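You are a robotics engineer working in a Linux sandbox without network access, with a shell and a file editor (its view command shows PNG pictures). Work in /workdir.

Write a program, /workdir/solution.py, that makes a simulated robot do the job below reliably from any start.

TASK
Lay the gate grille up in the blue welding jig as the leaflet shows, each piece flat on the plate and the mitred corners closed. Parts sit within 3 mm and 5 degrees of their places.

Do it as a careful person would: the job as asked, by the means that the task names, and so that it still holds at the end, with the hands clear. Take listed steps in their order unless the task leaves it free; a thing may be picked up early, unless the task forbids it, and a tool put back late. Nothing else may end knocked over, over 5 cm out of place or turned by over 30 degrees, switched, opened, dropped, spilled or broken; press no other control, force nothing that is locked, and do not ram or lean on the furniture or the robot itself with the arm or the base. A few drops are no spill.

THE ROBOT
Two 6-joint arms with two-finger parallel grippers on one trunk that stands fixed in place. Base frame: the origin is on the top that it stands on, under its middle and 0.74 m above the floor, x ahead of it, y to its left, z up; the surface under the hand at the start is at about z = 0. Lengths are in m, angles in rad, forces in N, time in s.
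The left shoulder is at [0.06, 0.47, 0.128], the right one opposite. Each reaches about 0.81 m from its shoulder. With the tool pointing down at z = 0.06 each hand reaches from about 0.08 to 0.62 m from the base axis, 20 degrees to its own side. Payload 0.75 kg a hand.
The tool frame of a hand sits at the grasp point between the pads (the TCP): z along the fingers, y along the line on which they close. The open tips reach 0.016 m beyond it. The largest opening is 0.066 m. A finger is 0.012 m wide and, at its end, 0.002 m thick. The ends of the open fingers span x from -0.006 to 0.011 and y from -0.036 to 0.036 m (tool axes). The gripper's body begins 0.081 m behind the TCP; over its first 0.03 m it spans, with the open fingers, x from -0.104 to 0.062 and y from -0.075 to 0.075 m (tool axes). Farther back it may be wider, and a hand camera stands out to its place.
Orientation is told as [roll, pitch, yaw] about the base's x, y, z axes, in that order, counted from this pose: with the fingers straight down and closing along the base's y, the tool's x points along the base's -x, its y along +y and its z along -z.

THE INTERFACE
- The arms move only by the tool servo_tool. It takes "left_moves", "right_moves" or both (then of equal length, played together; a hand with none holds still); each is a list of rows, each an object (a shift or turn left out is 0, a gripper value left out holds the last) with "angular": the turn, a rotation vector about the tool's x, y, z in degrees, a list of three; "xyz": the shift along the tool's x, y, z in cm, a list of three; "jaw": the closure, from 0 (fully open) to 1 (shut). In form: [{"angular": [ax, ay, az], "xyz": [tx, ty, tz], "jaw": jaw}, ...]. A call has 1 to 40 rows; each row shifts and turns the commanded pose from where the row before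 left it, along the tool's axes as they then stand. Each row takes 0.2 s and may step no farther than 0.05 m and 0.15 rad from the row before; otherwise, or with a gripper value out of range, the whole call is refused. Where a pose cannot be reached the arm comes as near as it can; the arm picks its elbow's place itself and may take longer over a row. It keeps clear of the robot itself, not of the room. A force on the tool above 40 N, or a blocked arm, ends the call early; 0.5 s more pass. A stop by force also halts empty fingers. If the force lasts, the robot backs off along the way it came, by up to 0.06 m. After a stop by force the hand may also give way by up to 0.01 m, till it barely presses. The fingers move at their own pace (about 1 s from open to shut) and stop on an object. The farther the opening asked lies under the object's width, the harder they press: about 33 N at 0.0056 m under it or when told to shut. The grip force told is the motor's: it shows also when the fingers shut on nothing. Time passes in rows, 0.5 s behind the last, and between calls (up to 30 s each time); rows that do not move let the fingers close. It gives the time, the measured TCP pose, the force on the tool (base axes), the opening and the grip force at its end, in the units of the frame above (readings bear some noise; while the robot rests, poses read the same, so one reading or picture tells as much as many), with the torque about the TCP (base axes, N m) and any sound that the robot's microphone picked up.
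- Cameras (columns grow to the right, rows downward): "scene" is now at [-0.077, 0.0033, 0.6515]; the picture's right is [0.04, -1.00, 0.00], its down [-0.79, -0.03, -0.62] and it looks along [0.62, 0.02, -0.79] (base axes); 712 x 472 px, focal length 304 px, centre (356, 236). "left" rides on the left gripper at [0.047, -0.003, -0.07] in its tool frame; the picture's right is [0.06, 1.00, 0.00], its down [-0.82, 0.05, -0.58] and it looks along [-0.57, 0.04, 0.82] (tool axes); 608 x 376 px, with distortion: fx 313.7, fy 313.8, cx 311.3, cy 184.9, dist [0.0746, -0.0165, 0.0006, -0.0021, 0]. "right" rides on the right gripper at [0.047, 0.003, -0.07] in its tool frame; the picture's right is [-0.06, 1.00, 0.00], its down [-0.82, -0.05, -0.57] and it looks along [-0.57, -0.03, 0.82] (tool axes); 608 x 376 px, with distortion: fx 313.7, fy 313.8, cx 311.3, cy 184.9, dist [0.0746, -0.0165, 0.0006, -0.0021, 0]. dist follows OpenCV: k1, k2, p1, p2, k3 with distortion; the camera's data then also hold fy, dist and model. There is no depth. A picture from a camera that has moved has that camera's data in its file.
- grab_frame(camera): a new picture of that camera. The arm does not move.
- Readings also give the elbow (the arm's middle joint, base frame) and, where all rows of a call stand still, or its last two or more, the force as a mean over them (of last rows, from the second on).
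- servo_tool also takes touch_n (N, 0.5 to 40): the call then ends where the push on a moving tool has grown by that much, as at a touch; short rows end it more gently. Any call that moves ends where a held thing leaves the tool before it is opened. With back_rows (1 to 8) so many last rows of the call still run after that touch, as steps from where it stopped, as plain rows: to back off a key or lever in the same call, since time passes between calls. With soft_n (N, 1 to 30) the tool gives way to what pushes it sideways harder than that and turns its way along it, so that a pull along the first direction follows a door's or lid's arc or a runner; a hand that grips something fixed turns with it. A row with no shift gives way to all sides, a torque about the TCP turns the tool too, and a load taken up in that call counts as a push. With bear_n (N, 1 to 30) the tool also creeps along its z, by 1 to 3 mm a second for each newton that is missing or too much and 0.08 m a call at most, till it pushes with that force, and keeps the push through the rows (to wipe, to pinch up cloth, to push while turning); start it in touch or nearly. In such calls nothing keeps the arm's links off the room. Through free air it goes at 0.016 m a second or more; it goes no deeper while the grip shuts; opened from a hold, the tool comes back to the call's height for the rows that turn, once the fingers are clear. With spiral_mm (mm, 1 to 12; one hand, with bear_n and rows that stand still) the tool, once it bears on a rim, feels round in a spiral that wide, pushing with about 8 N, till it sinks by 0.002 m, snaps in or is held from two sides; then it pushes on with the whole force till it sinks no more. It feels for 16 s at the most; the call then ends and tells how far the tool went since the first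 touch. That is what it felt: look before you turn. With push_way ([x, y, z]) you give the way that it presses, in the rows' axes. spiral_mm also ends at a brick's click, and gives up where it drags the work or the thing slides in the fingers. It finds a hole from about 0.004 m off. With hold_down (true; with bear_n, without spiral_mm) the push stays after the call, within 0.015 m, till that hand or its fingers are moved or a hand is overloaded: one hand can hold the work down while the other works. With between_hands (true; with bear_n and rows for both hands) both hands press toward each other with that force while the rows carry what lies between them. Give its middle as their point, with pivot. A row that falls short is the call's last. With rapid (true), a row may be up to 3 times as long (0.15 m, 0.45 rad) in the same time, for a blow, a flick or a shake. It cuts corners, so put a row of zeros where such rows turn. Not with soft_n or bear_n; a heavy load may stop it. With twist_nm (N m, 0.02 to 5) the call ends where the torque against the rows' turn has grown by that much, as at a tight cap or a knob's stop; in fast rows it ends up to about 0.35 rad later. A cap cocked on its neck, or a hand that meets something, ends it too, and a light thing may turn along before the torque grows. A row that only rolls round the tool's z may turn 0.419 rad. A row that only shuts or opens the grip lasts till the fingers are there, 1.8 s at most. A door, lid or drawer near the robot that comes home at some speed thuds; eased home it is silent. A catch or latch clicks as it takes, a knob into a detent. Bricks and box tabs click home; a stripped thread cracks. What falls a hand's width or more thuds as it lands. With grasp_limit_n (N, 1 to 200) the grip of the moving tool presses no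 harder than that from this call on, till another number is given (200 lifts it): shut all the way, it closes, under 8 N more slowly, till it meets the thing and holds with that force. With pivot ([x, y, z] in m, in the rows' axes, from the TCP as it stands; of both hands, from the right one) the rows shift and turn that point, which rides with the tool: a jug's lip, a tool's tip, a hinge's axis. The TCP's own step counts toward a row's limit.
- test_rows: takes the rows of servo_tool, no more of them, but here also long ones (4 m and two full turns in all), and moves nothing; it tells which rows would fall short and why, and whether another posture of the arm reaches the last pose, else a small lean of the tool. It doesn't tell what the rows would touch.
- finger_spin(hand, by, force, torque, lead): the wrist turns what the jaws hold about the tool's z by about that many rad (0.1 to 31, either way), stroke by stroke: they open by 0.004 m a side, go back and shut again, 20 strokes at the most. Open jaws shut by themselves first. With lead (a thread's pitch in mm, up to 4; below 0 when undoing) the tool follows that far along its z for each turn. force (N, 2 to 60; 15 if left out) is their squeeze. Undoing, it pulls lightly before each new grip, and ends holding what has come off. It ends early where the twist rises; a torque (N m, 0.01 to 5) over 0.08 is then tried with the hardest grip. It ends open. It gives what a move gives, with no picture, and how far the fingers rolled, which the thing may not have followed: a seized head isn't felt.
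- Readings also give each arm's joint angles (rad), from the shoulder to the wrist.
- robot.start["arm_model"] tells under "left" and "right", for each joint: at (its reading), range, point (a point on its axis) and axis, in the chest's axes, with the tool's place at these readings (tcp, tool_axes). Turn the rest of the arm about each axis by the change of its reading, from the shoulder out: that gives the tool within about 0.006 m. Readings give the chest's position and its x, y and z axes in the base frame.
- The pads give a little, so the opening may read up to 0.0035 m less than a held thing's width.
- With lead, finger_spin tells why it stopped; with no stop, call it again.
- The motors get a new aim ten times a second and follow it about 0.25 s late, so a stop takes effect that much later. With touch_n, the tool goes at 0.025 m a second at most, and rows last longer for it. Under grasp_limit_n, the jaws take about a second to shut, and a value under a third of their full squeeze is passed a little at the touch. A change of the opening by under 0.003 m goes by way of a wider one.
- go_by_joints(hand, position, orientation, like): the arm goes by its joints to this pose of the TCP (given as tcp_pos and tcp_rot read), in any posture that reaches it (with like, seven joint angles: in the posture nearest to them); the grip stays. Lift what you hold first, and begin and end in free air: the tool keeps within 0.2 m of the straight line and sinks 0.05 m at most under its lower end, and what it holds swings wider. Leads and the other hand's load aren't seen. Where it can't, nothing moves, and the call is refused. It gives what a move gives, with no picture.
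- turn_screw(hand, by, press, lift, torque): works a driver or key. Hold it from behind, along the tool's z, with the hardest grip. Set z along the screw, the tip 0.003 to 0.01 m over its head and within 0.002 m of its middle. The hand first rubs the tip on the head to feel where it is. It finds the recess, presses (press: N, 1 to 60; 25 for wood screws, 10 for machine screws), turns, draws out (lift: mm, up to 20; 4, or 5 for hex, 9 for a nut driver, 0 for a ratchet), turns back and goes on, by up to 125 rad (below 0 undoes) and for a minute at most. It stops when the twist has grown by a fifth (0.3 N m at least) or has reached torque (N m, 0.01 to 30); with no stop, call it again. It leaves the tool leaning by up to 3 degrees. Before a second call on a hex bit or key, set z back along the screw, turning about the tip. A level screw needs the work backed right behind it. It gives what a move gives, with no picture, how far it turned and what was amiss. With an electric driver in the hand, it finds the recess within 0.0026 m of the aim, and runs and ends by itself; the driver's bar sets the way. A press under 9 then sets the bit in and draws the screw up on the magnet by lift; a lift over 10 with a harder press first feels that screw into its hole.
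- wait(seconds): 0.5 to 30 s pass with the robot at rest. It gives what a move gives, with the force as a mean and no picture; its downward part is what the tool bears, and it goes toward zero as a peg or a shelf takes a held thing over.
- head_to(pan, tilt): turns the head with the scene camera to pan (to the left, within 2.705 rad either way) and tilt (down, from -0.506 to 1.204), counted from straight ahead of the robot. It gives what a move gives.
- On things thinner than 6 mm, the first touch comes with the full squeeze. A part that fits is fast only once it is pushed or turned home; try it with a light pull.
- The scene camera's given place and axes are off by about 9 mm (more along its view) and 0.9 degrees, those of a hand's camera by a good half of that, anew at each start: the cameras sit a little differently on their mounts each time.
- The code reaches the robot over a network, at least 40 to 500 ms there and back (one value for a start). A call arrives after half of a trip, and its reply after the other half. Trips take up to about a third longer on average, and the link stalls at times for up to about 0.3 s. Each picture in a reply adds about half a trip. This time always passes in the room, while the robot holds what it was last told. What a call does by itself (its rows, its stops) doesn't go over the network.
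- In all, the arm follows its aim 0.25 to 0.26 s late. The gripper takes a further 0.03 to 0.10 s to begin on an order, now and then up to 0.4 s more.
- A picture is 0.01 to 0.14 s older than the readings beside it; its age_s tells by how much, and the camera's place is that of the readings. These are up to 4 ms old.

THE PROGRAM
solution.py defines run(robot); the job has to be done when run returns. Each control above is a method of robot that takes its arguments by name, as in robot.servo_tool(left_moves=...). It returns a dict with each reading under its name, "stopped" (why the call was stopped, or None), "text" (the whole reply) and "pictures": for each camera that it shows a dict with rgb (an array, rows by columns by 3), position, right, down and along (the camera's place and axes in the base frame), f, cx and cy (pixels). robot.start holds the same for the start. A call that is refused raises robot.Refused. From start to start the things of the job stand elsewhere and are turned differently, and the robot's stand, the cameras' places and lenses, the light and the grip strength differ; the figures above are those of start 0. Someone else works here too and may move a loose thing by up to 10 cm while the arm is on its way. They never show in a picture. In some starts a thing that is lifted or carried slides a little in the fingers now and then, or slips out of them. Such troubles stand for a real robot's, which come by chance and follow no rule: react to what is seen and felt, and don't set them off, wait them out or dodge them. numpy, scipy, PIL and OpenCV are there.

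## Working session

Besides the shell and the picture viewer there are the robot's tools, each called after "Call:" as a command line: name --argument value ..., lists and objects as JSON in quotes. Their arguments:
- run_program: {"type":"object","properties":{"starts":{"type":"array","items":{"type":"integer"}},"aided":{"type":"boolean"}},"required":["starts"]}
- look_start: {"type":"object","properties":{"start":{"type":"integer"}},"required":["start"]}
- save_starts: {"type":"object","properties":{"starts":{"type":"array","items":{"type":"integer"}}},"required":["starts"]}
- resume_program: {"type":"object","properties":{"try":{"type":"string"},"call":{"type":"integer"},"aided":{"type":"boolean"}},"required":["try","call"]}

Start 0 reads:
clock: 0.0
left_tcp_pos: [0.312, 0.1642, 0.2404]
left_tcp_rot: [0.01, 0.012, -0.005]
left_contact_force: [-0.7, -0.1, 0.3]
left_torque: [-0.01, -0.01, -0.01]
left_opening: 0.0659
left_grip_force: 0.0
left_joint angles: [0.881, 0.138, 0.0, 1.354, 0.002, 1.665, 0.874]
left_elbow: [0.1242, 0.3931, 0.4171]
right_tcp_pos: [0.3345, -0.1113, 0.2427]
right_tcp_rot: [-0.012, 0.009, 0.004]
right_contact_force: [0.7, -0.9, 0.1]
right_torque: [0.0, -0.02, 0.01]
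right_opening: 0.0659
right_grip_force: 0.0
right_joint angles: [0.918, 0.353, 0.0, 1.038, 0.0, 1.766, 0.913]
right_elbow: [0.157, -0.3431, 0.3889]
chest position: [-0.0001, -0.0001, 0.128]
chest axes: [[1.0, 0.0, 0.0], [0.0, 1.0, 0.0], [0.0, 0.0, 1.0]]
head pan, tilt: [0.04, 0.906]
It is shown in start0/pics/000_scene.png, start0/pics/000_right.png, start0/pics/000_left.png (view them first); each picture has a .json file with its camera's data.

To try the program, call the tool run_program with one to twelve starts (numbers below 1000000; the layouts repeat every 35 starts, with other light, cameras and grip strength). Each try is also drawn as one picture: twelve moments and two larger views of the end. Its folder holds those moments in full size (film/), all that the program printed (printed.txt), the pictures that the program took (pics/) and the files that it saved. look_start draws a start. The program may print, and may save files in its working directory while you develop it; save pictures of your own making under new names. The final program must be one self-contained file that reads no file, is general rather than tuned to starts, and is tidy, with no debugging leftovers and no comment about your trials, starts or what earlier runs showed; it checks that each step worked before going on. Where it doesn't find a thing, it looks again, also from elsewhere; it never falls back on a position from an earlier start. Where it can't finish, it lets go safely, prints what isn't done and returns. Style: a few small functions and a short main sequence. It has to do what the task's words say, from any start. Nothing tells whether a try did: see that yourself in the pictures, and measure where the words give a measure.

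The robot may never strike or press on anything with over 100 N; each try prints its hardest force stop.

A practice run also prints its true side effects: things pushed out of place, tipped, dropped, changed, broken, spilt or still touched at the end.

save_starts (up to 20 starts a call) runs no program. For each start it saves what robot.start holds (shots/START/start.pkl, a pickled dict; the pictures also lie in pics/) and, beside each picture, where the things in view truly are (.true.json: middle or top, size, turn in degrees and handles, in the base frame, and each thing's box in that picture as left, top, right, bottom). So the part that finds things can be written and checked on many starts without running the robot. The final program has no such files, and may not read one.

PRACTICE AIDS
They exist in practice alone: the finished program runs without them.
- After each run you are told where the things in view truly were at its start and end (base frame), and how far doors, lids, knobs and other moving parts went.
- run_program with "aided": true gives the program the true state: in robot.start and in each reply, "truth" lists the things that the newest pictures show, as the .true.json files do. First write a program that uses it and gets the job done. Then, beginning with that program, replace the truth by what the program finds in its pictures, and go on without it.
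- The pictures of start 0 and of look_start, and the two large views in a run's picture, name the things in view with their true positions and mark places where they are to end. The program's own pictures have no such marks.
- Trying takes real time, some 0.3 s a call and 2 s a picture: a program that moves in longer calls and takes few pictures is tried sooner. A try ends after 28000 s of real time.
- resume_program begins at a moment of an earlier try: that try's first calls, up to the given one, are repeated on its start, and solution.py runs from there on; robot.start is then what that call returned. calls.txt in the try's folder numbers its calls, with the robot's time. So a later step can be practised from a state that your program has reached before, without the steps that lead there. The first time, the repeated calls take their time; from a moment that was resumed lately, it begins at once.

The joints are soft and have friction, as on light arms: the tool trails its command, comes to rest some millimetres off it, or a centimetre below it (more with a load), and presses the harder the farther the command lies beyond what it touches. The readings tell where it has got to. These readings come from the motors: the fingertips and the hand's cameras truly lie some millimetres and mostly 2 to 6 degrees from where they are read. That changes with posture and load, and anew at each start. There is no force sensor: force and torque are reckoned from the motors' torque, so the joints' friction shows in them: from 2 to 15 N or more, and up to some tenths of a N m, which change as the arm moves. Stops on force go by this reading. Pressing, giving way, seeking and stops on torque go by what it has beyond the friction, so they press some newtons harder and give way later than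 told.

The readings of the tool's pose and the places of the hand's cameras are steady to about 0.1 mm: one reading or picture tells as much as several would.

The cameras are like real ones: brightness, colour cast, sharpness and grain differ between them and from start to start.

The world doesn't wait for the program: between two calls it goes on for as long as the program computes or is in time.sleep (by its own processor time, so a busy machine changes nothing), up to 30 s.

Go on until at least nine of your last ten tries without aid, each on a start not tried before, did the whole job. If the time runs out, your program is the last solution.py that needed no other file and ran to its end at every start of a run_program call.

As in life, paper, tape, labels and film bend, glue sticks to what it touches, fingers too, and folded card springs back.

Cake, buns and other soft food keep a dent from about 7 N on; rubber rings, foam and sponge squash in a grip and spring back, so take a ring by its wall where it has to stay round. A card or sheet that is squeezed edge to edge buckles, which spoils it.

```bash
cd /workdir; ls -laR . | head -50; for f in start0/pics/*.json; do echo $f; cat $f; echo; done; nproc; python3 -c "import cv2, scipy, numpy; print(cv2.__version__, scipy.__version__, numpy.__version__)"
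```

```text
.:
total 16
drwxr-xr-x  4 agent agent 4096 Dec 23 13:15 .
drwxr-xr-x 22 root  root  4096 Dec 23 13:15 ..
drwxr-xr-x  2 agent agent 4096 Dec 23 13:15 pics
drwxr-xr-x  3 agent agent 4096 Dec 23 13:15 start0

./pics:
total 8
drwxr-xr-x 2 agent agent 4096 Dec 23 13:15 .
drwxr-xr-x 4 agent agent 4096 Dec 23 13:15 ..

./start0:
total 12
drwxr-xr-x 3 agent agent 4096 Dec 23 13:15 .
drwxr-xr-x 4 agent agent 4096 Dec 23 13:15 ..
drwxr-xr-x 2 agent agent 4096 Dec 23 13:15 pics

./start0/pics:
total 1060
drwxr-xr-x 2 agent agent   4096 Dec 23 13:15 .
drwxr-xr-x 3 agent agent   4096 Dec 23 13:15 ..
-rw-r--r-- 1 agent agent    277 Jan  1  1970 000_left.json
-rw-r--r-- 1 agent agent 320562 Jan  1  1970 000_left.png
-rw-r--r-- 1 agent agent    279 Jan  1  1970 000_right.json
-rw-r--r-- 1 agent agent 320947 Jan  1  1970 000_right.png
-rw-r--r-- 1 agent agent    196 Jan  1  1970 000_scene.json
-rw-r--r-- 1 agent agent 417264 Jan  1  1970 000_scene.png
start0/pics/000_left.json
{"position": [0.2656, 0.1607, 0.3108], "right": [-0.0551, 0.9984, 0.0137], "down": [0.8234, 0.0377, 0.5663], "along": [0.5648, 0.0424, -0.8241], "f": 313.7, "cx": 311.3, "cy": 184.9, "fy": 313.8, "dist": [0.0746, -0.0165, 0.0006, -0.0021, 0], "model": "radial", "age_s": 0.025}
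start0/pics/000_right.json
{"position": [0.2884, -0.1089, 0.314], "right": [0.0559, 0.9983, -0.0105], "down": [0.8219, -0.0402, 0.5682], "along": [0.5669, -0.0404, -0.8229], "f": 313.7, "cx": 311.3, "cy": 184.9, "fy": 313.8, "dist": [0.0746, -0.0165, 0.0006, -0.0021, 0], "model": "radial", "age_s": 0.033}
start0/pics/000_scene.json
{"position": [-0.077, 0.0033, 0.6515], "right": [0.04, -0.9992, 0.0], "down": [-0.7862, -0.0315, -0.6172], "along": [0.6167, 0.0247, -0.7868], "f": 304.1, "cx": 356.0, "cy": 236.0, "age_s": 0.039}
2
4.12.0 1.16.1 2.3.5
```

View /workdir/start0/pics/000_scene.png

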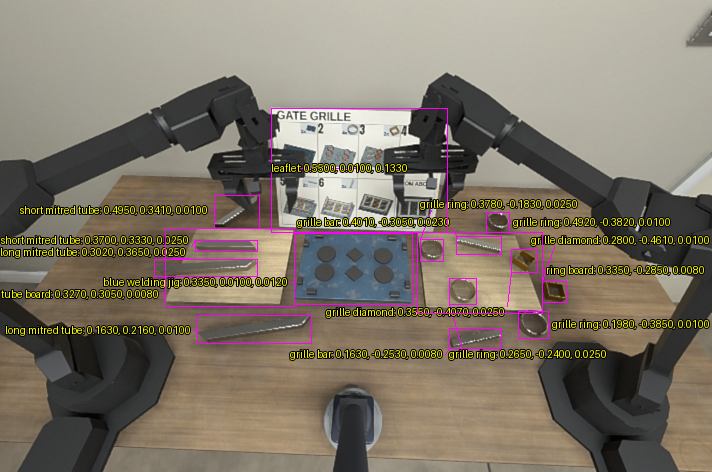

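View /workdir/start0/pics/000_right.png

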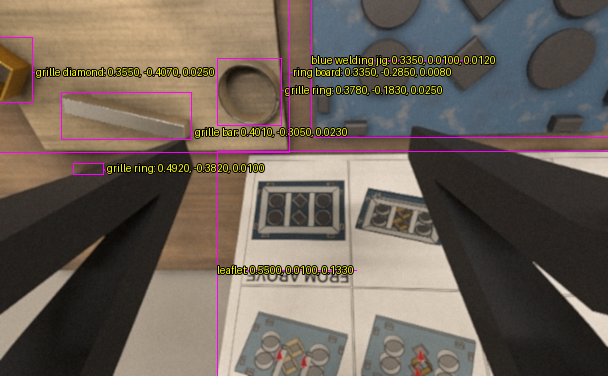

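View /workdir/start0/pics/000_left.png

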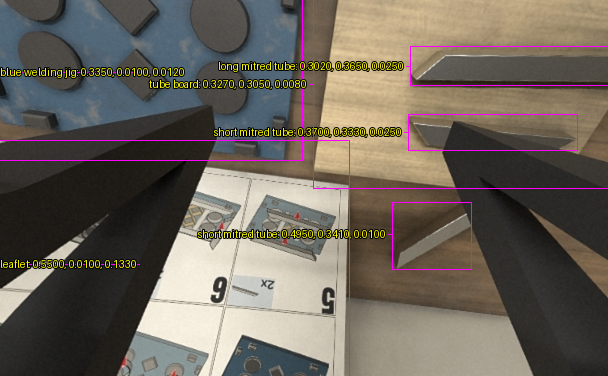

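Call:
save_starts --starts '[0,1,2,3,4,5,6,7,8,9,10,11,12,13,14,15,16,17,18,19]'

```text
shots/0: start.pkl, pics/000_scene.true.json, pics/000_right.true.json, pics/000_left.true.json
shots/1: start.pkl, pics/000_scene.true.json, pics/000_right.true.json, pics/000_left.true.json
shots/2: start.pkl, pics/000_scene.true.json, pics/000_right.true.json, pics/000_left.true.json
shots/3: start.pkl, pics/000_scene.true.json, pics/000_right.true.json, pics/000_left.true.json
shots/4: start.pkl, pics/000_scene.true.json, pics/000_right.true.json, pics/000_left.true.json
shots/5: start.pkl, pics/000_scene.true.json, pics/000_right.true.json, pics/000_left.true.json
shots/6: start.pkl, pics/000_scene.true.json, pics/000_right.true.json, pics/000_left.true.json
shots/7: start.pkl, pics/000_scene.true.json, pics/000_right.true.json, pics/000_left.true.json
shots/8: start.pkl, pics/000_scene.true.json, pics/000_right.true.json, pics/000_left.true.json
shots/9: start.pkl, pics/000_scene.true.json, pics/000_right.true.json, pics/000_left.true.json
shots/10: start.pkl, pics/000_scene.true.json, pics/000_right.true.json, pics/000_left.true.json
shots/11: start.pkl, pics/000_scene.true.json, pics/000_right.true.json, pics/000_left.true.json
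shots/12: start.pkl, pics/000_scene.true.json, pics/000_right.true.json, pics/000_left.true.json
shots/13: start.pkl, pics/000_scene.true.json, pics/000_right.true.json, pics/000_left.true.json
shots/14: start.pkl, pics/000_scene.true.json, pics/000_right.true.json, pics/000_left.true.json
shots/15: start.pkl, pics/000_scene.true.json, pics/000_right.true.json, pics/000_left.true.json
shots/16: start.pkl, pics/000_scene.true.json, pics/000_right.true.json, pics/000_left.true.json
shots/17: start.pkl, pics/000_scene.true.json, pics/000_right.true.json, pics/000_left.true.json
shots/18: start.pkl, pics/000_scene.true.json, pics/000_right.true.json, pics/000_left.true.json
shots/19: start.pkl, pics/000_scene.true.json, pics/000_right.true.json, pics/000_left.true.json
```

Call:
look_start --start 1

```text
clock: 0.0
left_tcp_pos: [0.3741, 0.3751, 0.2927]
left_tcp_rot: [0.005, 0.014, -0.002]
left_contact_force: [-0.4, 0.8, 0.2]
left_torque: [0.01, -0.02, 0.01]
left_opening: 0.066
left_grip_force: 0.0
left_joint angles: [0.295, -0.073, 0.0, 1.44, -0.002, 1.791, 0.291]
left_elbow: [0.0961, 0.4589, 0.4319]
right_tcp_pos: [0.2874, -0.0284, 0.2106]
right_tcp_rot: [-0.016, 0.009, 0.004]
right_contact_force: [-0.5, -0.6, -0.5]
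right_torque: [0.03, -0.03, -0.01]
right_opening: 0.066
right_grip_force: 0.1
right_joint angles: [1.094, 0.541, 0.0, 0.843, 0.002, 1.775, 1.091]
right_elbow: [0.1541, -0.2871, 0.3551]
chest position: [0.0001, 0.0001, 0.1281]
chest axes: [[1.0, 0.0, 0.0], [0.0, 1.0, 0.0], [0.0, 0.0, 1.0]]
head pan, tilt: [0.183, 0.911]
pictures: runs/002_start1/pics/000_scene.png, runs/002_start1/pics/000_right.png, runs/002_start1/pics/000_left.png
```

```bash
cd /workdir; cat shots/0/pics/000_scene.true.json; echo; ls shots/0/pics; python3 -c "
import pickle,pprint
d=pickle.load(open('shots/0/start.pkl','rb'))
for k,v in d.items():
    if k=='pictures':
        for c,p in v.items(): print(c,{a:(b if a!='rgb' else b.shape) for a,b in p.items()})
    else: print(k); pprint.pprint(v,width=200)
"
```

```text
{"time_s": 0.0, "things": [{"name": "blue welding jig", "centre": [0.335, 0.01, 0.012], "size": [0.27, 0.19, 0.024], "yaw": -90.0, "tilt": 0, "foot_top_z": [0.0, 0.024], "box": [294, 233, 412, 304]}, {"name": "grille ring", "centre": [0.198, -0.385, 0.01], "size": [0.054, 0.054, 0.02], "yaw": 157.0, "tilt": 0, "foot_top_z": [0.0, 0.02], "box": [518, 311, 548, 338]}, {"name": "grille ring", "centre": [0.265, -0.24, 0.025], "size": [0.054, 0.054, 0.02], "yaw": -74.0, "tilt": 0, "foot_top_z": [0.015, 0.035], "box": [449, 278, 476, 304]}, {"name": "grille ring", "centre": [0.378, -0.183, 0.025], "size": [0.054, 0.054, 0.02], "yaw": -70.0, "tilt": 0, "foot_top_z": [0.015, 0.035], "box": [420, 239, 443, 261]}, {"name": "grille ring", "centre": [0.492, -0.382, 0.01], "size": [0.054, 0.054, 0.02], "yaw": -131.0, "tilt": 0, "foot_top_z": [0.0, 0.02], "box": [486, 212, 509, 232]}, {"name": "grille diamond", "centre": [0.28, -0.461, 0.01], "size": [0.038, 0.038, 0.02], "yaw": -8.0, "tilt": 0, "foot_top_z":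 [0.0, 0.02], "box": [542, 281, 566, 302]}, {"name": "grille diamond", "centre": [0.355, -0.407, 0.025], "size": [0.038, 0.038, 0.02], "yaw": 136.0, "tilt": 0, "foot_top_z": [0.015, 0.035], "box": [511, 249, 537, 272]}, {"name": "grille bar", "centre": [0.163, -0.253, 0.008], "size": [0.109, 0.016, 0.016], "yaw": 104.0, "tilt": 0, "foot_top_z": [0.0, 0.016], "box": [449, 328, 501, 348]}, {"name": "grille bar", "centre": [0.401, -0.305, 0.023], "size": [0.109, 0.016, 0.016], "yaw": 75.0, "tilt": 0, "foot_top_z": [0.015, 0.031], "box": [456, 236, 501, 254]}, {"name": "long mitred tube", "centre": [0.163, 0.216, 0.01], "size": [0.238, 0.02, 0.02], "yaw": 101.0, "tilt": 0, "foot_top_z": [0.0, 0.02], "box": [197, 315, 311, 343]}, {"name": "long mitred tube", "centre": [0.302, 0.365, 0.025], "size": [0.238, 0.02, 0.02], "yaw": 96.0, "tilt": 0, "foot_top_z": [0.015, 0.035], "box": [154, 259, 257, 276]}, {"name": "short mitred tube", "centre": [0.495, 0.341, 0.01], "size": [0.15, 0.02, 0.02], "yaw": 142.0, "tilt": 0, "foot_top_z": [0.0, 0.02], "box": [214, 195, 259, 228]}, {"name": "short mitred tube", "centre": [0.37, 0.333, 0.025], "size": [0.15, 0.02, 0.02], "yaw": -88.0, "tilt": 0, "foot_top_z": [0.015, 0.035], "box": [195, 240, 257, 251]}, {"name": "tube board", "centre": [0.327, 0.305, 0.008], "size": [0.26, 0.215, 0.015], "yaw": -89.0, "tilt": 0, "foot_top_z": [0.0, 0.015], "box": [165, 228, 294, 306]}, {"name": "ring board", "centre": [0.335, -0.285, 0.008], "size": [0.26, 0.215, 0.015], "yaw": -90.0, "tilt": 0, "foot_top_z": [0.0, 0.015], "box": [417, 232, 542, 313]}, {"name": "leaflet", "centre": [0.55, 0.01, 0.133], "size": [0.42, 0.193, 0.265], "yaw": -90.0, "tilt": 0, "foot_top_z": [0.0, 0.265], "box": [271, 108, 447, 232]}]}
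000_left.json
000_left.png
000_left.true.json
000_right.json
000_right.png
000_right.true.json
000_scene.json
000_scene.png
000_scene.true.json
stopped
None
text
('clock: 0.0\n'
 'left_tcp_pos: [0.312, 0.1642, 0.2404]\n'
 'left_tcp_rot: [0.01, 0.012, -0.005]\n'
 'left_contact_force: [-0.7, -0.1, 0.3]\n'
 'left_torque: [-0.01, -0.01, -0.01]\n'
 'left_opening: 0.0659\n'
 'left_grip_force: 0.0\n'
 'left_joint angles: [0.881, 0.138, 0.0, 1.354, 0.002, 1.665, 0.874]\n'
 'left_elbow: [0.1242, 0.3931, 0.4171]\n'
 'right_tcp_pos: [0.3345, -0.1113, 0.2427]\n'
 'right_tcp_rot: [-0.012, 0.009, 0.004]\n'
 'right_contact_force: [0.7, -0.9, 0.1]\n'
 'right_torque: [0.0, -0.02, 0.01]\n'
 'right_opening: 0.0659\n'
 'right_grip_force: 0.0\n'
 'right_joint angles: [0.918, 0.353, 0.0, 1.038, 0.0, 1.766, 0.913]\n'
 'right_elbow: [0.157, -0.3431, 0.3889]\n'
 'chest position: [-0.0001, -0.0001, 0.128]\n'
 'chest axes: [[1.0, 0.0, 0.0], [0.0, 1.0, 0.0], [0.0, 0.0, 1.0]]\n'
 'head pan, tilt: [0.04, 0.906]')
clock
0.0
left_tcp_pos
[0.312, 0.1642, 0.2404]
left_tcp_rot
[0.01, 0.012, -0.005]
left_contact_force
[-0.7, -0.1, 0.3]
left_torque
[-0.01, -0.01, -0.01]
left_opening
0.0659
left_grip_force
0.0
left_joint angles
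[0.881, 0.138, 0.0, 1.354, 0.002, 1.665, 0.874]
left_elbow
[0.1242, 0.3931, 0.4171]
right_tcp_pos
[0.3345, -0.1113, 0.2427]
right_tcp_rot
[-0.012, 0.009, 0.004]
right_contact_force
[0.7, -0.9, 0.1]
right_torque
[0.0, -0.02, 0.01]
right_opening
0.0659
right_grip_force
0.0
right_joint angles
[0.918, 0.353, 0.0, 1.038, 0.0, 1.766, 0.913]
right_elbow
[0.157, -0.3431, 0.3889]
chest position
[-0.0001, -0.0001, 0.128]
chest axes
[[1.0, 0.0, 0.0], [0.0, 1.0, 0.0], [0.0, 0.0, 1.0]]
head pan, tilt
[0.04, 0.906]
scene {'position': array([-0.077 ,  0.0033,  0.6515]), 'right': array([ 0.04  , -0.9992,  0.    ]), 'down': array([-0.7862, -0.0315, -0.6172]), 'along': array([ 0.6167,  0.0247, -0.7868]), 'f': 304.1, 'cx': 356.0, 'cy': 236.0, 'age_s': 0.039, 'rgb': (472, 712, 3)}
right {'position': array([ 0.2884, -0.1089,  0.314 ]), 'right': array([ 0.0559,  0.9983, -0.0105]), 'down': array([ 0.8219, -0.0402,  0.5682]), 'along': array([ 0.5669, -0.0404, -0.8229]), 'f': 313.7, 'cx': 311.3, 'cy': 184.9, 'fy': 313.8, 'dist': array([ 0.0746, -0.0165,  0.0006, -0.0021,  0.    ]), 'model': 'radial', 'age_s': 0.033, 'rgb': (376, 608, 3)}
left {'position': array([0.2656, 0.1607, 0.3108]), 'right': array([-0.0551,  0.9984,  0.0137]), 'down': array([0.8234, 0.0377, 0.5663]), 'along': array([ 0.5648,  0.0424, -0.8241]), 'f': 313.7, 'cx': 311.3, 'cy': 184.9, 'fy': 313.8, 'dist': array([ 0.0746, -0.0165,  0.0006, -0.0021,  0.    ]), 'model': 'radial', 'age_s': 0.025, 'rgb': (376, 608, 3)}
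arm_model
{'left': {'at': [0.88069, 0.13858, 0.0, 1.35472, 0.00227, 1.6647, 0.87493],
          'axis': [[0.0, 0.0, -1.0], [0.7711, 0.6367, 0.0], [0.0, 0.0, 0.0], [0.7711, 0.6367, 0.0], [-0.6348, 0.7688, -0.0774], [0.7712, 0.6365, -0.0023], [0.0122, -0.0113, 0.9999]],
          'point': [[0.06, 0.47, -0.048], [0.06, 0.47, 0.0], [0.06, 0.47, 0.0], [0.1239, 0.3926, 0.2889], [0.2509, 0.2388, 0.3044], [0.3144, 0.1619, 0.3122], [0.3131, 0.1631, 0.2074]],
          'range': [[-3.05433, 3.05433], [-1.81514, 1.22173], [0.0, 0.0], [0.03491, 3.10669], [-3.05433, 3.05433], [-1.8326, 2.19911], [-3.05433, 3.05433]],
          'slides': [False, False, False, False, False, False, False],
          'tcp': [0.312, 0.1642, 0.1124],
          'tool_axes': [[-0.9999, 0.005, 0.0115], [0.0051, 0.9999, 0.0112], [-0.0114, 0.0113, -0.9999]]},
 'right': {'at': [0.91735, 0.35273, 0.0, 1.03899, 0.0007, 1.76558, 0.91316],
           'axis': [[0.0, 0.0, 1.0], [-0.794, 0.6079, 0.0], [0.0, 0.0, 0.0], [-0.794, 0.6079, 0.0], [0.5981, 0.7814, 0.1781], [-0.7941, 0.6078, 0.0007], [-0.0102, -0.0121, -0.9999]],
           'point': [[0.06, -0.47, -0.048], [0.06, -0.47, 0.0], [0.06, -0.47, 0.0], [0.157, -0.3433, 0.261], [0.2766, -0.1871, 0.2966], [0.3364, -0.1089, 0.3144], [0.3354, -0.1102, 0.2097]],
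           'range': [[-3.05433, 3.05433], [-1.81514, 1.22173], [0.0, 0.0], [0.03491, 3.10669], [-3.05433, 3.05433], [-1.8326, 2.19911], [-3.05433, 3.05433]],
           'slides': [False, False, False, False, False, False, False],
           'tcp': [0.3345, -0.1113, 0.1147],
           'tool_axes': [[-1.0, -0.0036, 0.0094], [-0.0037, 0.9999, -0.0121], [-0.0094, -0.0121, -0.9999]]}}
```

View /workdir/runs/002_start1/pics/000_scene.png

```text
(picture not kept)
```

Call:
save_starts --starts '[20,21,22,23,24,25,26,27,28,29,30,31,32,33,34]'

```text
shots/20: start.pkl, pics/000_scene.true.json, pics/000_right.true.json, pics/000_left.true.json
shots/21: start.pkl, pics/000_scene.true.json, pics/000_right.true.json, pics/000_left.true.json
shots/22: start.pkl, pics/000_scene.true.json, pics/000_right.true.json, pics/000_left.true.json
shots/23: start.pkl, pics/000_scene.true.json, pics/000_right.true.json, pics/000_left.true.json
shots/24: start.pkl, pics/000_scene.true.json, pics/000_right.true.json, pics/000_left.true.json
shots/25: start.pkl, pics/000_scene.true.json, pics/000_right.true.json, pics/000_left.true.json
shots/26: start.pkl, pics/000_scene.true.json, pics/000_right.true.json, pics/000_left.true.json
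shots/27: start.pkl, pics/000_scene.true.json, pics/000_right.true.json, pics/000_left.true.json
shots/28: start.pkl, pics/000_scene.true.json, pics/000_right.true.json, pics/000_left.true.json
shots/29: start.pkl, pics/000_scene.true.json, pics/000_right.true.json, pics/000_left.true.json
shots/30: start.pkl, pics/000_scene.true.json, pics/000_right.true.json, pics/000_left.true.json
shots/31: start.pkl, 
shots/32: start.pkl, pics/000_scene.true.json, pics/000_right.true.json, pics/000_left.true.json
shots/33: start.pkl, pics/000_scene.true.json, pics/000_right.true.json, pics/000_left.true.json
shots/34: start.pkl, pics/000_scene.true.json, pics/000_right.true.json, pics/000_left.true.json
```

```bash
cd /workdir; ls shots/31 shots/31/pics; python3 -c "
import json,os
for s in range(35):
    f=f'shots/{s}/pics/000_scene.true.json'
    if not os.path.exists(f): print(s,'none'); continue
    T=json.load(open(f))['things']
    print('--',s,len(T))
    ab={'blue welding jig':'JIG','grille ring':'R','grille diamond':'D','grille bar':'B','long mitred tube':'L','short mitred tube':'S','tube board':'TB','ring board':'RB','leaflet':'LF'}
    print(' '.join('%s(%d,%d,%d;%d%s)'%(ab.get(t['name'],t['name']),*[round(1000*v) for v in t['centre']],t['yaw'],(' T%d'%t['tilt'] if t['tilt'] else '')) for t in T))
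"
```

```text
shots/31:
pics
start.pkl

shots/31/pics:
000_left.json
000_left.png
000_right.json
000_right.png
000_scene.json
000_scene.png
-- 0 16
JIG(335,10,12;-90) R(198,-385,10;157) R(265,-240,25;-74) R(378,-183,25;-70) R(492,-382,10;-131) D(280,-461,10;-8) D(355,-407,25;136) B(163,-253,8;104) B(401,-305,23;75) L(163,216,10;101) L(302,365,25;96) S(495,341,10;142) S(370,333,25;-88) TB(327,305,8;-89) RB(335,-285,8;-90) LF(550,10,133;-90)
-- 1 16
JIG(335,110,12;-90) R(240,-116,25;163) R(238,-214,25;-4) R(165,35,10;72) R(352,-337,18;-98 T19) D(168,-111,10;-161) D(276,-358,10;2) B(400,-216,23;168) B(471,-324,8;29) L(217,414,23;-112 T15) L(306,414,25;-91) S(510,417,17;-6 T9) S(498,367,18;-2 T7) RB(335,-185,8;-90) TB(333,414,8;-91) LF(550,110,133;-90)
-- 2 16
JIG(285,60,12;-90) R(109,36,10;-160) R(301,-174,25;179) R(142,-330,10;-62) R(203,-131,25;150) D(406,-200,19;-90 T32) D(119,-71,10;-178) B(422,-383,8;-105) B(313,-407,16;128 T10) L(204,355,25;-90) L(258,355,25;-90) S(384,413,25;90) S(138,269,10;-92) LF(500,60,133;-90) RB(285,-235,8;-90) TB(285,355,8;-90)
-- 3 16
JIG(335,-90,12;-90) R(296,-569,10;-35) R(191,-276,10;-5) R(369,-362,25;-13) R(192,-152,10;67) D(501,-502,10;153) D(508,-376,10;95) B(159,-360,8;-31) B(409,-485,23;-112) L(207,212,20;-78 T18) L(326,308,25;86) S(508,208,10;-70) S(395,162,25;82) LF(550,-90,133;-90) TB(332,223,8;-89) RB(335,-385,8;-90)
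-- 4 16
JIG(335,10,12;-90) R(175,-137,10;-28) R(266,-262,25;-86) R(382,-180,25;-5) R(175,-221,10;11) D(155,-59,10;-164) D(163,-345,10;163) B(343,-445,8;-172 T90) B(481,-311,8;126) L(172,246,10;-79) L(255,407,25;-98) S(358,308,25;-91) S(461,323,22;11 T9) TB(331,308,8;-91) LF(550,10,133;-90) RB(335,-285,8;-90)
-- 5 16
JIG(335,10,12;-90) R(181,-4,10;-8) R(376,-396,25;78) R(399,-197,25;-7) R(292,-448,10;173) D(204,-267,10;9) D(468,-419,10;-178) B(199,-358,8;-105) B(157,-200,8;-164) L(256,381,25;-96) L(308,305,25;-90) S(165,297,10;50) S(409,404,25;-69) TB(335,305,8;-90) LF(551,24,133;-90) RB(335,-285,8;-90)
-- 6 16
JIG(335,160,12;-90) R(173,38,10;-39) R(471,-258,10;82) R(360,-281,19;-122 T22) R(396,-177,25;-34) D(204,-93,10;173) D(472,-130,10;-88) B(420,-65,23;-90) B(209,-225,8;-95) L(254,455,25;-90) L(299,436,25;95) S(438,458,25;162) S(178,339,10;-66) RB(335,-135,8;-90) LF(550,160,133;-90) TB(335,455,8;-90)
-- 7 16
JIG(335,110,12;-90) R(264,-129,25;-134) R(181,35,10;-10) R(361,-337,18;-3 T19) R(178,-314,10;159) D(273,-304,25;11) D(333,-220,25;-119) B(506,-190,8;35) B(489,-290,16;-31 T9) L(207,413,21;115 T12) L(308,405,25;-90) S(506,403,10;129) S(416,405,25;-90) LF(550,110,133;-90) RB(335,-185,8;-90) TB(335,405,8;-90)
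-- 8 16
JIG(285,-40,12;-90) R(111,-200,10;-4) R(249,-340,25;-26) R(252,-509,10;-28) R(455,-402,10;88) D(448,-320,10;16) D(124,-358,10;46) B(346,-366,23;-76) B(335,-503,17;108 T9) L(124,287,18;127 T7) L(258,255,25;-90) S(312,255,25;-90) S(411,270,10;-93) LF(500,-40,133;-90) TB(285,255,8;-90) RB(285,-335,8;-90)
-- 9 16
JIG(273,1,12;-5) R(174,-222,10;-165) R(283,-470,10;44) R(259,-252,25;-110) R(338,-371,25;-112) D(202,-341,10;11) D(414,-438,18;-127 T21) B(510,-399,8;6) B(423,-322,23;-93) L(162,274,10;-67) L(308,305,25;-90) S(362,305,25;-90) S(459,306,10;-86 T90) RB(335,-285,8;-90) LF(550,10,133;-90) TB(335,305,8;-90)
-- 10 16
JIG(335,-40,12;-90) R(243,-495,10;-47) R(168,-122,10;-104) R(346,-317,25;170) R(172,-38,10;-138) D(214,-411,20;-135 T24) D(225,-217,20;-8 T29) B(420,-265,23;-90) B(457,-396,8;-86) L(194,278,20;-61 T9) L(308,255,25;-90) S(362,255,25;-90) S(479,260,20;-1 T8) TB(335,255,8;-90) LF(550,-40,133;-90) RB(335,-335,8;-90)
-- 11 16
JIG(335,-90,12;-90) R(300,-557,10;132) R(191,-527,10;176) R(279,-389,25;-103) R(361,-375,25;8) D(165,-276,10;-93) D(277,-275,25;23) B(184,-140,8;-115) B(303,-470,23;-22) L(160,203,10;61) L(308,205,25;-90) S(508,239,10;133) S(373,289,25;-116) RB(335,-385,8;-90) LF(551,-84,133;-90) TB(335,205,8;-90)
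-- 12 16
JIG(335,10,12;-90) R(196,-182,10;169) R(478,-433,10;86) R(359,-172,25;13) R(287,-209,25;-90) D(327,-444,10;85) D(408,-342,25;23) B(318,-281,23;25) B(228,-459,16;84 T9) L(254,305,25;-90) L(308,305,25;-90) S(160,270,10;54) S(390,387,25;-62) TB(335,305,8;-90) LF(550,10,133;-90) RB(335,-285,8;-90)
-- 13 16
JIG(335,60,12;-90) R(265,-223,25;-142) R(189,15,10;138) R(357,-413,10;102) R(466,-219,18;51 T18) D(469,-337,10;-4) D(264,-340,25;-34) B(187,-110,8;84) B(172,-283,8;-71) L(254,355,25;-90) L(160,186,10;97) S(212,364,10;-88) S(510,371,10;89) RB(335,-235,8;-90) LF(550,60,133;-90) TB(335,355,8;-90)
-- 14 15
JIG(285,110,12;-90) R(284,-324,21;31 T28) R(434,-245,10;116) R(263,-230,25;13) R(464,-156,10;21) D(169,-200,22;43 T29) D(142,-88,10;-28) B(370,-115,23;-90) B(415,-338,8;173) L(204,405,25;-90) L(258,405,25;-90) S(312,405,25;-90) S(413,455,21;133 T11) TB(285,405,8;-90) LF(500,110,133;-90)
-- 15 16
JIG(335,210,12;-90) R(178,-15,10;-95) R(297,-33,25;16) R(481,-102,10;-40) R(168,76,10;45) D(180,-180,10;2) D(391,-159,25;98) B(380,-254,8;-162) B(245,-238,8;-6) L(180,546,10;-85) L(318,576,25;90) S(358,512,25;-89) S(469,533,19;57 T11) TB(331,511,8;-89) LF(550,210,133;-90) RB(333,-74,8;-91)
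-- 16 16
JIG(335,-40,12;-90) R(194,-326,10;-89) R(339,-350,25;-148) R(293,-244,25;-78) R(501,-341,10;-82) D(374,-501,10;-132) D(502,-449,10;139) B(420,-265,23;-90) B(294,-427,23;-21) L(166,160,20;-179 T5) L(308,255,25;-90) S(198,261,21;166 T9) S(361,234,25;-83) TB(335,255,8;-90) RB(335,-335,8;-90) LF(550,-40,133;-90)
-- 17 16
JIG(335,10,12;-90) R(354,-279,25;-4) R(248,-379,25;37) R(176,-184,10;-77) R(443,-421,18;166 T19) D(198,-81,10;-147) D(389,-191,25;174) B(343,-469,8;-167) B(163,-288,8;-85) L(268,289,25;-87) L(180,224,10;-103) S(509,298,10;-131 T90) S(351,309,25;128) LF(550,10,133;-90) RB(335,-285,8;-90) TB(335,305,8;-90)
-- 18 16
JIG(335,10,12;-90) R(269,-296,25;34) R(482,-423,10;-175) R(188,-99,10;179) R(358,-343,25;72) D(272,-174,25;-31) D(164,-294,10;171) B(272,-446,8;-7 T90) B(517,-317,8;-118) L(168,202,10;75) L(332,291,25;-85) S(382,300,25;-91) S(492,340,10;55) TB(335,305,8;-90) LF(550,10,133;-90) RB(335,-285,8;-90)
-- 19 16
JIG(335,110,12;-90) R(265,-297,25;164) R(192,-187,10;-65) R(190,158,10;-55) R(167,-77,10;25) D(366,-362,10;-28) D(467,-165,17;-170 T23) B(305,-138,23;-174) B(468,-320,8;97 T90) L(255,493,25;92) L(224,299,25;-10) S(343,483,25;-96) S(452,480,22;163 T9) TB(321,408,8;-91) RB(335,-185,8;-90) LF(551,124,133;-90)
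-- 20 16
JIG(335,-40,12;-90) R(385,-505,10;-103) R(189,-383,10;68) R(268,-477,20;-132 T25) R(389,-332,25;-3) D(386,-432,25;37) D(494,-439,10;-177) B(185,-208,8;-116) B(486,-344,8;62) L(180,277,10;102 T90) L(308,255,25;-90) S(362,255,25;-90) S(476,318,19;50 T10) LF(550,-40,133;-90) TB(335,255,8;-90) RB(335,-335,8;-90)
-- 21 16
JIG(335,110,12;-90) R(193,-294,10;-138) R(320,-223,25;-161) R(499,-215,10;110) R(176,-187,10;-134) D(484,-328,10;-106) D(351,-338,17;-73 T26) B(186,-83,8;-53) B(339,-78,23;147) L(254,405,25;-90) L(192,369,10;80) S(362,405,25;-90) S(470,451,20;-143 T11) RB(335,-185,8;-90) LF(550,110,133;-90) TB(335,405,8;-90)
-- 22 16
JIG(335,10,12;-90) R(213,-193,20;64 T23) R(265,-285,25;-90) R(330,-181,25;-138) R(180,-371,10;21) D(269,-439,18;-120 T27) D(336,-342,25;-157) B(519,-288,8;-118) B(439,-436,8;38) L(219,226,24;8 T7) L(188,53,10;-103) S(460,379,10;-83) S(356,393,25;38) RB(335,-285,8;-90) LF(550,10,133;-90) TB(335,305,8;-90)
-- 23 16
JIG(335,110,12;-90) R(172,114,10;132) R(184,-87,10;104) R(180,-218,10;-164) R(313,-190,25;-99) D(349,-73,25;-169) D(481,-244,10;-86) B(417,-333,19;-113 T12) B(225,-344,8;-45 T90) L(254,405,25;-90) L(196,331,10;100) S(320,391,25;68) S(473,470,17;-112 T14) RB(335,-185,8;-90) LF(550,110,133;-90) TB(335,405,8;-90)
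-- 24 16
JIG(285,60,12;-90) R(129,-4,10;-166) R(217,-399,10;158) R(248,-125,25;167) R(354,-312,25;-139) D(243,-304,25;-33) D(133,-324,10;83) B(108,-187,8;-174) B(459,-259,8;20) L(114,347,20;-175 T5) L(258,355,25;-90) S(312,355,25;-90) S(427,348,20;142 T9) LF(500,60,133;-90) TB(285,355,8;-90) RB(285,-235,8;-90)
-- 25 16
JIG(335,10,12;-90) R(158,31,10;148) R(214,-296,20;130 T24) R(391,-196,25;170) R(269,-182,25;73) D(348,-462,10;93) D(206,-431,10;111) B(490,-345,8;-110) B(335,-392,23;-17) L(146,264,10;-127) L(304,362,25;-79) S(490,325,10;-83) S(379,335,25;-93) RB(335,-285,8;-90) LF(550,10,133;-90) TB(321,303,8;-90)
-- 26 16
JIG(335,10,12;-90) R(191,-105,10;76) R(311,-351,25;-165) R(161,-15,10;-114) R(230,-414,19;67 T21) D(288,-197,25;65) D(187,-267,10;31) B(456,-346,20;22 T13) B(345,-466,8;-129 T90) L(187,325,10;96 T90) L(409,418,25;2) S(314,310,25;-107) S(413,259,25;104) TB(330,315,8;-88) LF(550,10,133;-90) RB(335,-285,8;-90)
-- 27 16
JIG(248,22,12;175) R(449,-254,10;0) R(281,-359,25;109) R(131,-197,10;33) R(364,-303,25;81) D(206,-383,19;-151 T21) D(427,-362,10;-4) B(370,-165,23;-90) B(129,-321,16;-160 T8) L(189,405,25;-88) L(258,355,25;-90) S(370,409,25;-33) S(127,252,10;88) RB(285,-235,8;-90) LF(503,40,133;-90) TB(285,355,8;-90)
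-- 28 16
JIG(294,108,12;87) R(258,-145,25;-178) R(480,-183,10;-89) R(183,-322,10;6) R(178,-175,10;105) D(312,-330,18;89 T30) D(341,-187,25;-156) B(420,-115,23;-90) B(209,-251,19;23 T12) L(254,405,25;-90) L(308,405,25;-90) S(181,413,10;-100) S(477,363,20;0 T8) RB(335,-185,8;-90) TB(335,405,8;-90) LF(550,110,133;-90)
-- 29 16
JIG(335,10,12;-90) R(159,-244,10;29) R(280,-316,25;104) R(438,-400,21;-13 T27) R(318,-185,25;46) D(499,-268,10;-7) D(434,-315,25;-6) B(420,-215,23;-90) B(260,-459,16;96 T9) L(249,277,25;82) L(186,57,10;-92) S(475,326,10;-72) S(179,366,10;73) RB(335,-285,8;-90) TB(335,305,8;-90) LF(550,10,133;-90)
-- 30 16
JIG(335,-90,12;-90) R(237,-302,25;163) R(217,-555,10;138) R(495,-427,10;102) R(169,-155,10;59) D(310,-414,25;-125) D(162,-270,10;119) B(203,-421,8;-99) B(385,-563,8;44) L(254,205,25;-90) L(308,205,25;-90) S(173,102,10;-126) S(428,294,25;52) TB(335,205,8;-90) RB(335,-385,8;-90) LF(550,-90,133;-90)
31 none
-- 32 16
JIG(286,-34,12;1) R(323,-394,25;-165) R(204,-348,18;-121 T18) R(350,-200,25;-90) R(277,-208,25;177) D(228,-425,17;51 T25) D(403,-405,25;-21) B(349,-307,23;29) B(514,-344,8;52) L(241,316,25;-90) L(307,230,25;-87) S(175,335,10;-86) S(461,372,20;148 T9) RB(335,-285,8;-90) LF(550,10,133;-90) TB(322,316,8;-90)
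-- 33 16
JIG(335,110,12;-90) R(228,-93,25;67) R(495,-176,10;-168) R(309,-270,25;-84) R(167,-259,10;-91) D(367,-366,10;-108) D(203,-329,10;131) B(185,7,8;-58) B(278,-153,23;5) L(254,405,25;-90) L(177,282,10;-74) S(438,487,25;-53) S(310,433,25;-93) RB(335,-185,8;-90) LF(550,110,133;-90) TB(335,405,8;-90)
-- 34 16
JIG(324,-3,12;93) R(158,65,10;-18) R(220,-263,22;57 T30) R(182,-359,10;-123) R(436,-422,19;48 T20) D(357,-445,10;151) D(309,-273,25;117) B(449,-241,22;-179 T15) B(455,-326,20;166 T13) L(185,263,19;-58 T8) L(308,305,25;-90) S(362,305,25;-90) S(411,368,25;-103) RB(335,-285,8;-90) TB(335,305,8;-90) LF(550,10,133;-90)
```

```bash
cd /workdir; mkdir -p dev view; cat > dev/sheet.py <<'E'
import pickle,cv2,numpy as np,sys
def sheet(ids,name):
    ims=[]
    for s in ids:
        d=pickle.load(open(f'shots/{s}/start.pkl','rb'))
        im=d['pictures']['scene']['rgb'][:,:,::-1].copy()
        cv2.putText(im,str(s),(10,30),0,1,(0,0,255),2)
        ims.append(im)
    rows=[np.hstack(ims[i:i+2]) for i in range(0,len(ims),2)]
    cv2.imwrite(name,np.vstack(rows))
sheet([9,15,27,31,32,34],'view/a.png')
sheet([2,3,14,22,26,28],'view/b.png')
E
python3 dev/sheet.py
```

```text
(no output)
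```

View /workdir/view/a.png

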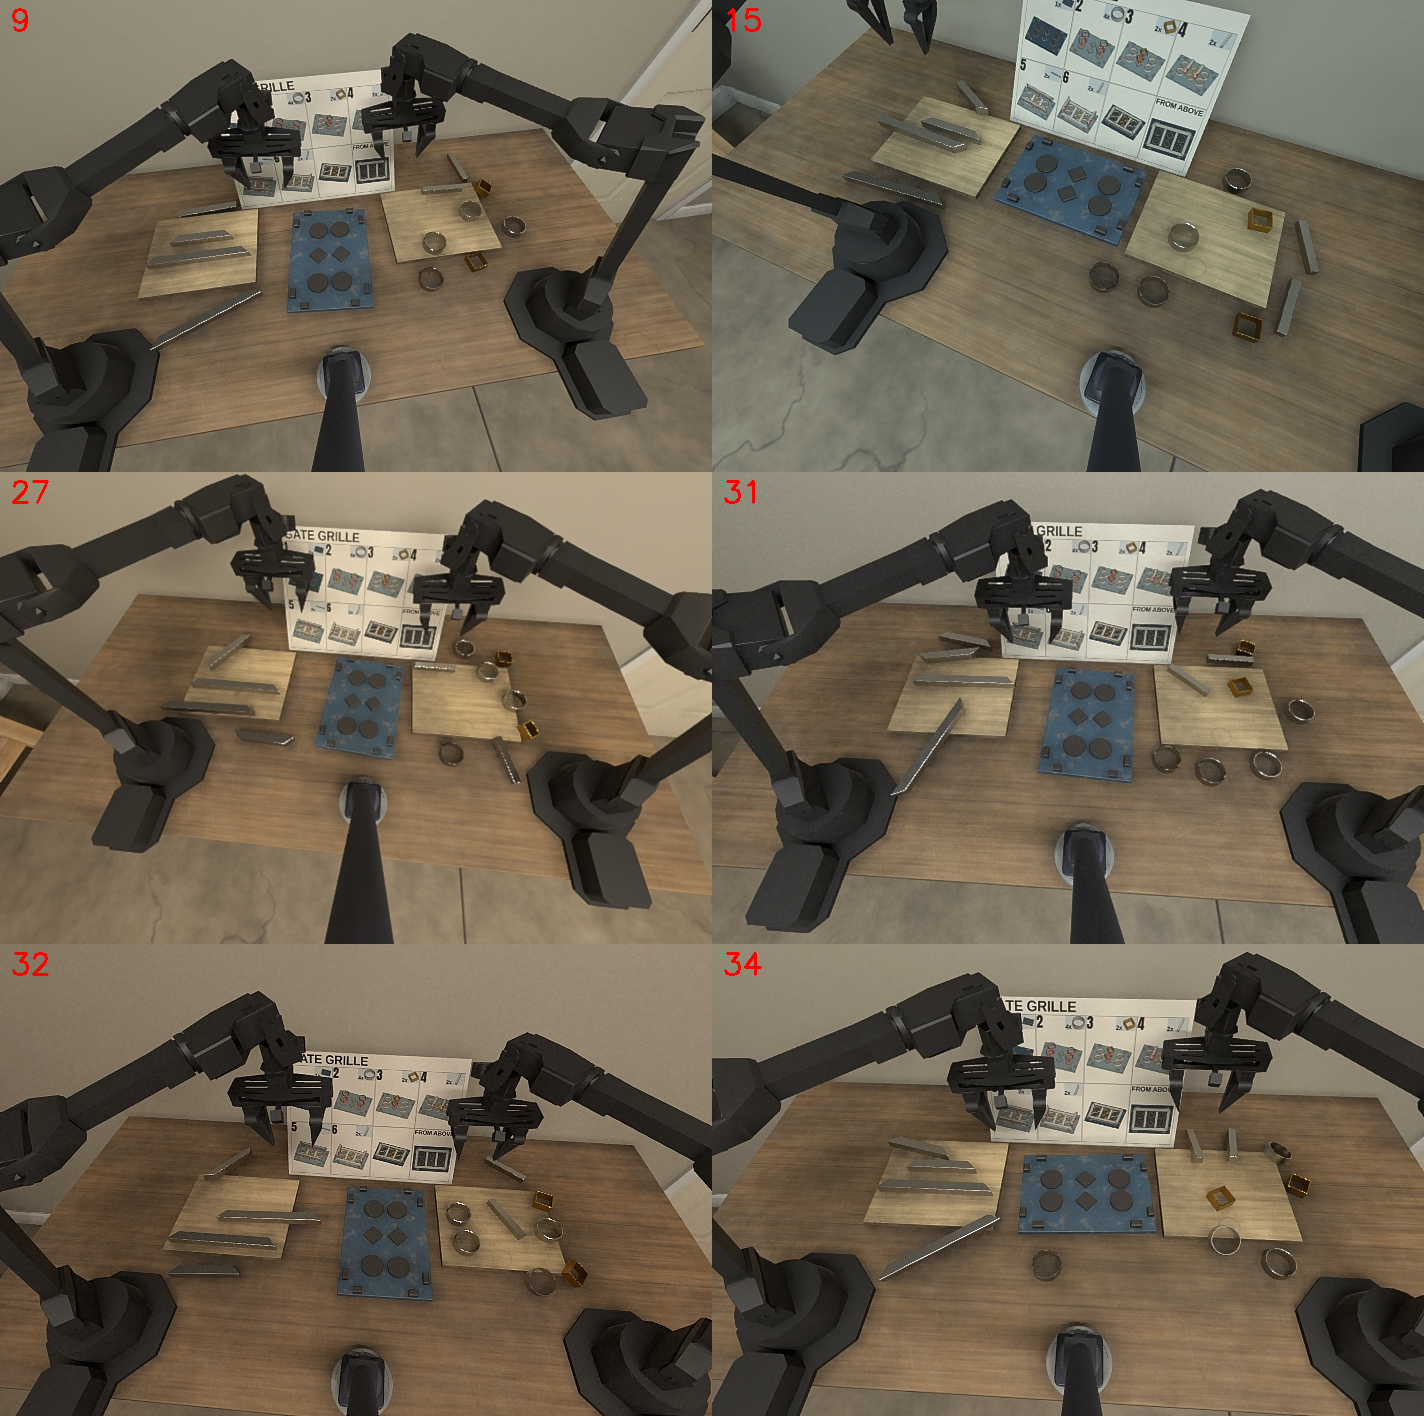

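View /workdir/view/b.png

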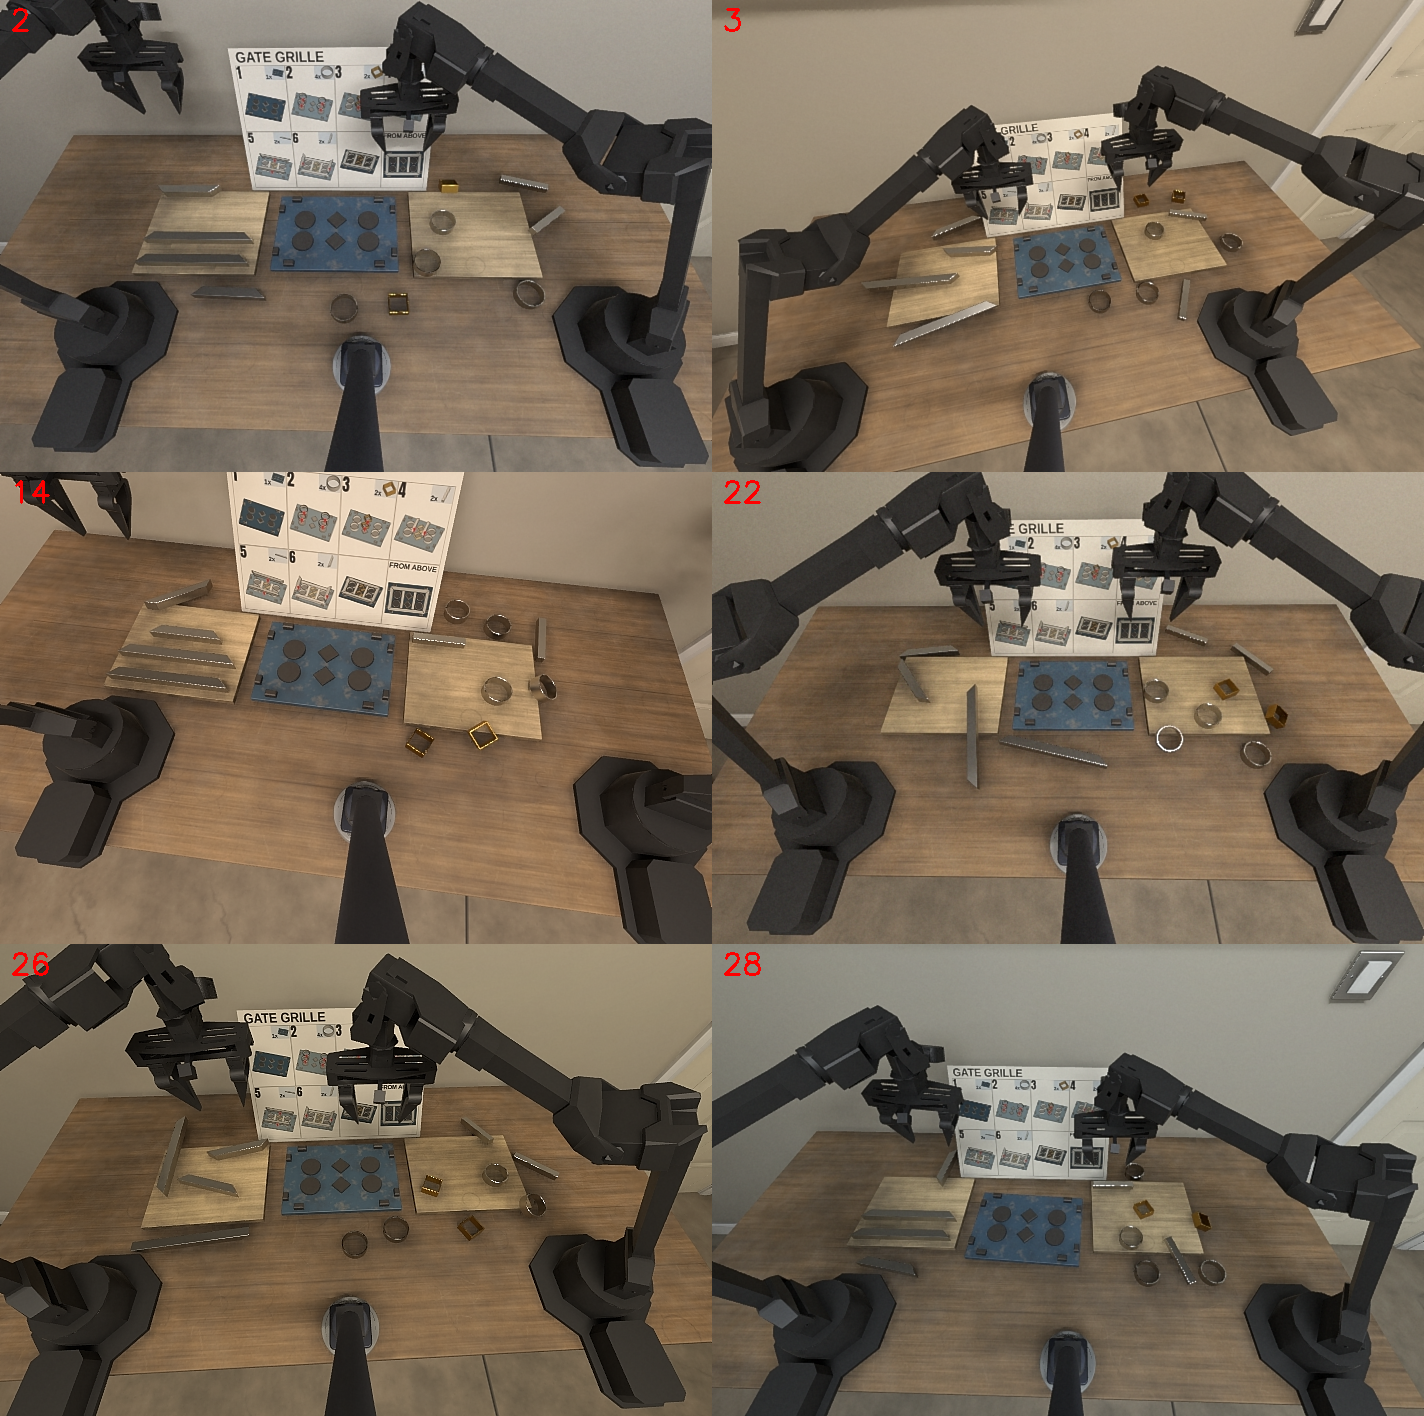

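```bash
cd /workdir; cat > solution.py <<'E'
import numpy as np, pickle, time
from scipy.spatial.transform import Rotation as Ro
R0=np.diag([-1.,1,-1])
def rot(rpy): return Ro.from_euler('xyz',rpy).as_matrix()@R0
def pose(r,h): return np.array(r[h+'_tcp_pos']),rot(r[h+'_tcp_rot'])
def rows(p,R,p1,R1,step=.04,ang=.12):
    w=Ro.from_matrix(R.T@R1).as_rotvec()
    n=max(1,int(np.ceil(max(np.linalg.norm(p1-p)/step,np.linalg.norm(w)/ang))))
    out=[]
    for i in range(n):
        Ri=R@Ro.from_rotvec(w*i/n).as_matrix()
        out.append(dict(xyz=list(100*Ri.T@(p1-p)/n),angular=list(np.degrees(w/n))))
    return out
def run(robot):
    log=[]
    print([a for a in dir(robot) if not a.startswith('_')])
    print(robot.start.get('truth'))
    cmd={h:pose(robot.start,h) for h in('left','right')}
    def go(h,p,rpy):
        p=np.array(p,float);R=rot(rpy)
        r=robot.servo_tool(**{h+'_moves':rows(*cmd[h],p,R)})
        cmd[h]=(p,R)
        print('cmd',h,p,rpy,'\n',r['text'],list(r['pictures']))
        log.append(r);return r
    def pic(c):
        r=robot.grab_frame(camera=c);log.append(r);print(r['text'],r.keys());return r
    go('left',[.3,.35,.25],[0,0,0])
    go('right',[.36,.01,.17],[0,.5,0]);pic('right')
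    go('right',[.36,.01,.17],[0,.5,0])
    go('right',[.36,.01,.17],[0,.5,0])
    go('right',[.36,.01,.10],[0,.5,0]);pic('right')
    go('right',[.33,.01,.08],[0,0,0]);r=pic('right');print(r.get('truth'))
    pic('scene')
    for y in(-.09,.11):
      for z in(.22,.12):
        go('right',[.46 if z>.2 else .43,y,z],[0,-.55,0]);pic('right')
    pickle.dump(log,open('log.pkl','wb'))
E
```

```text
(no output)
```

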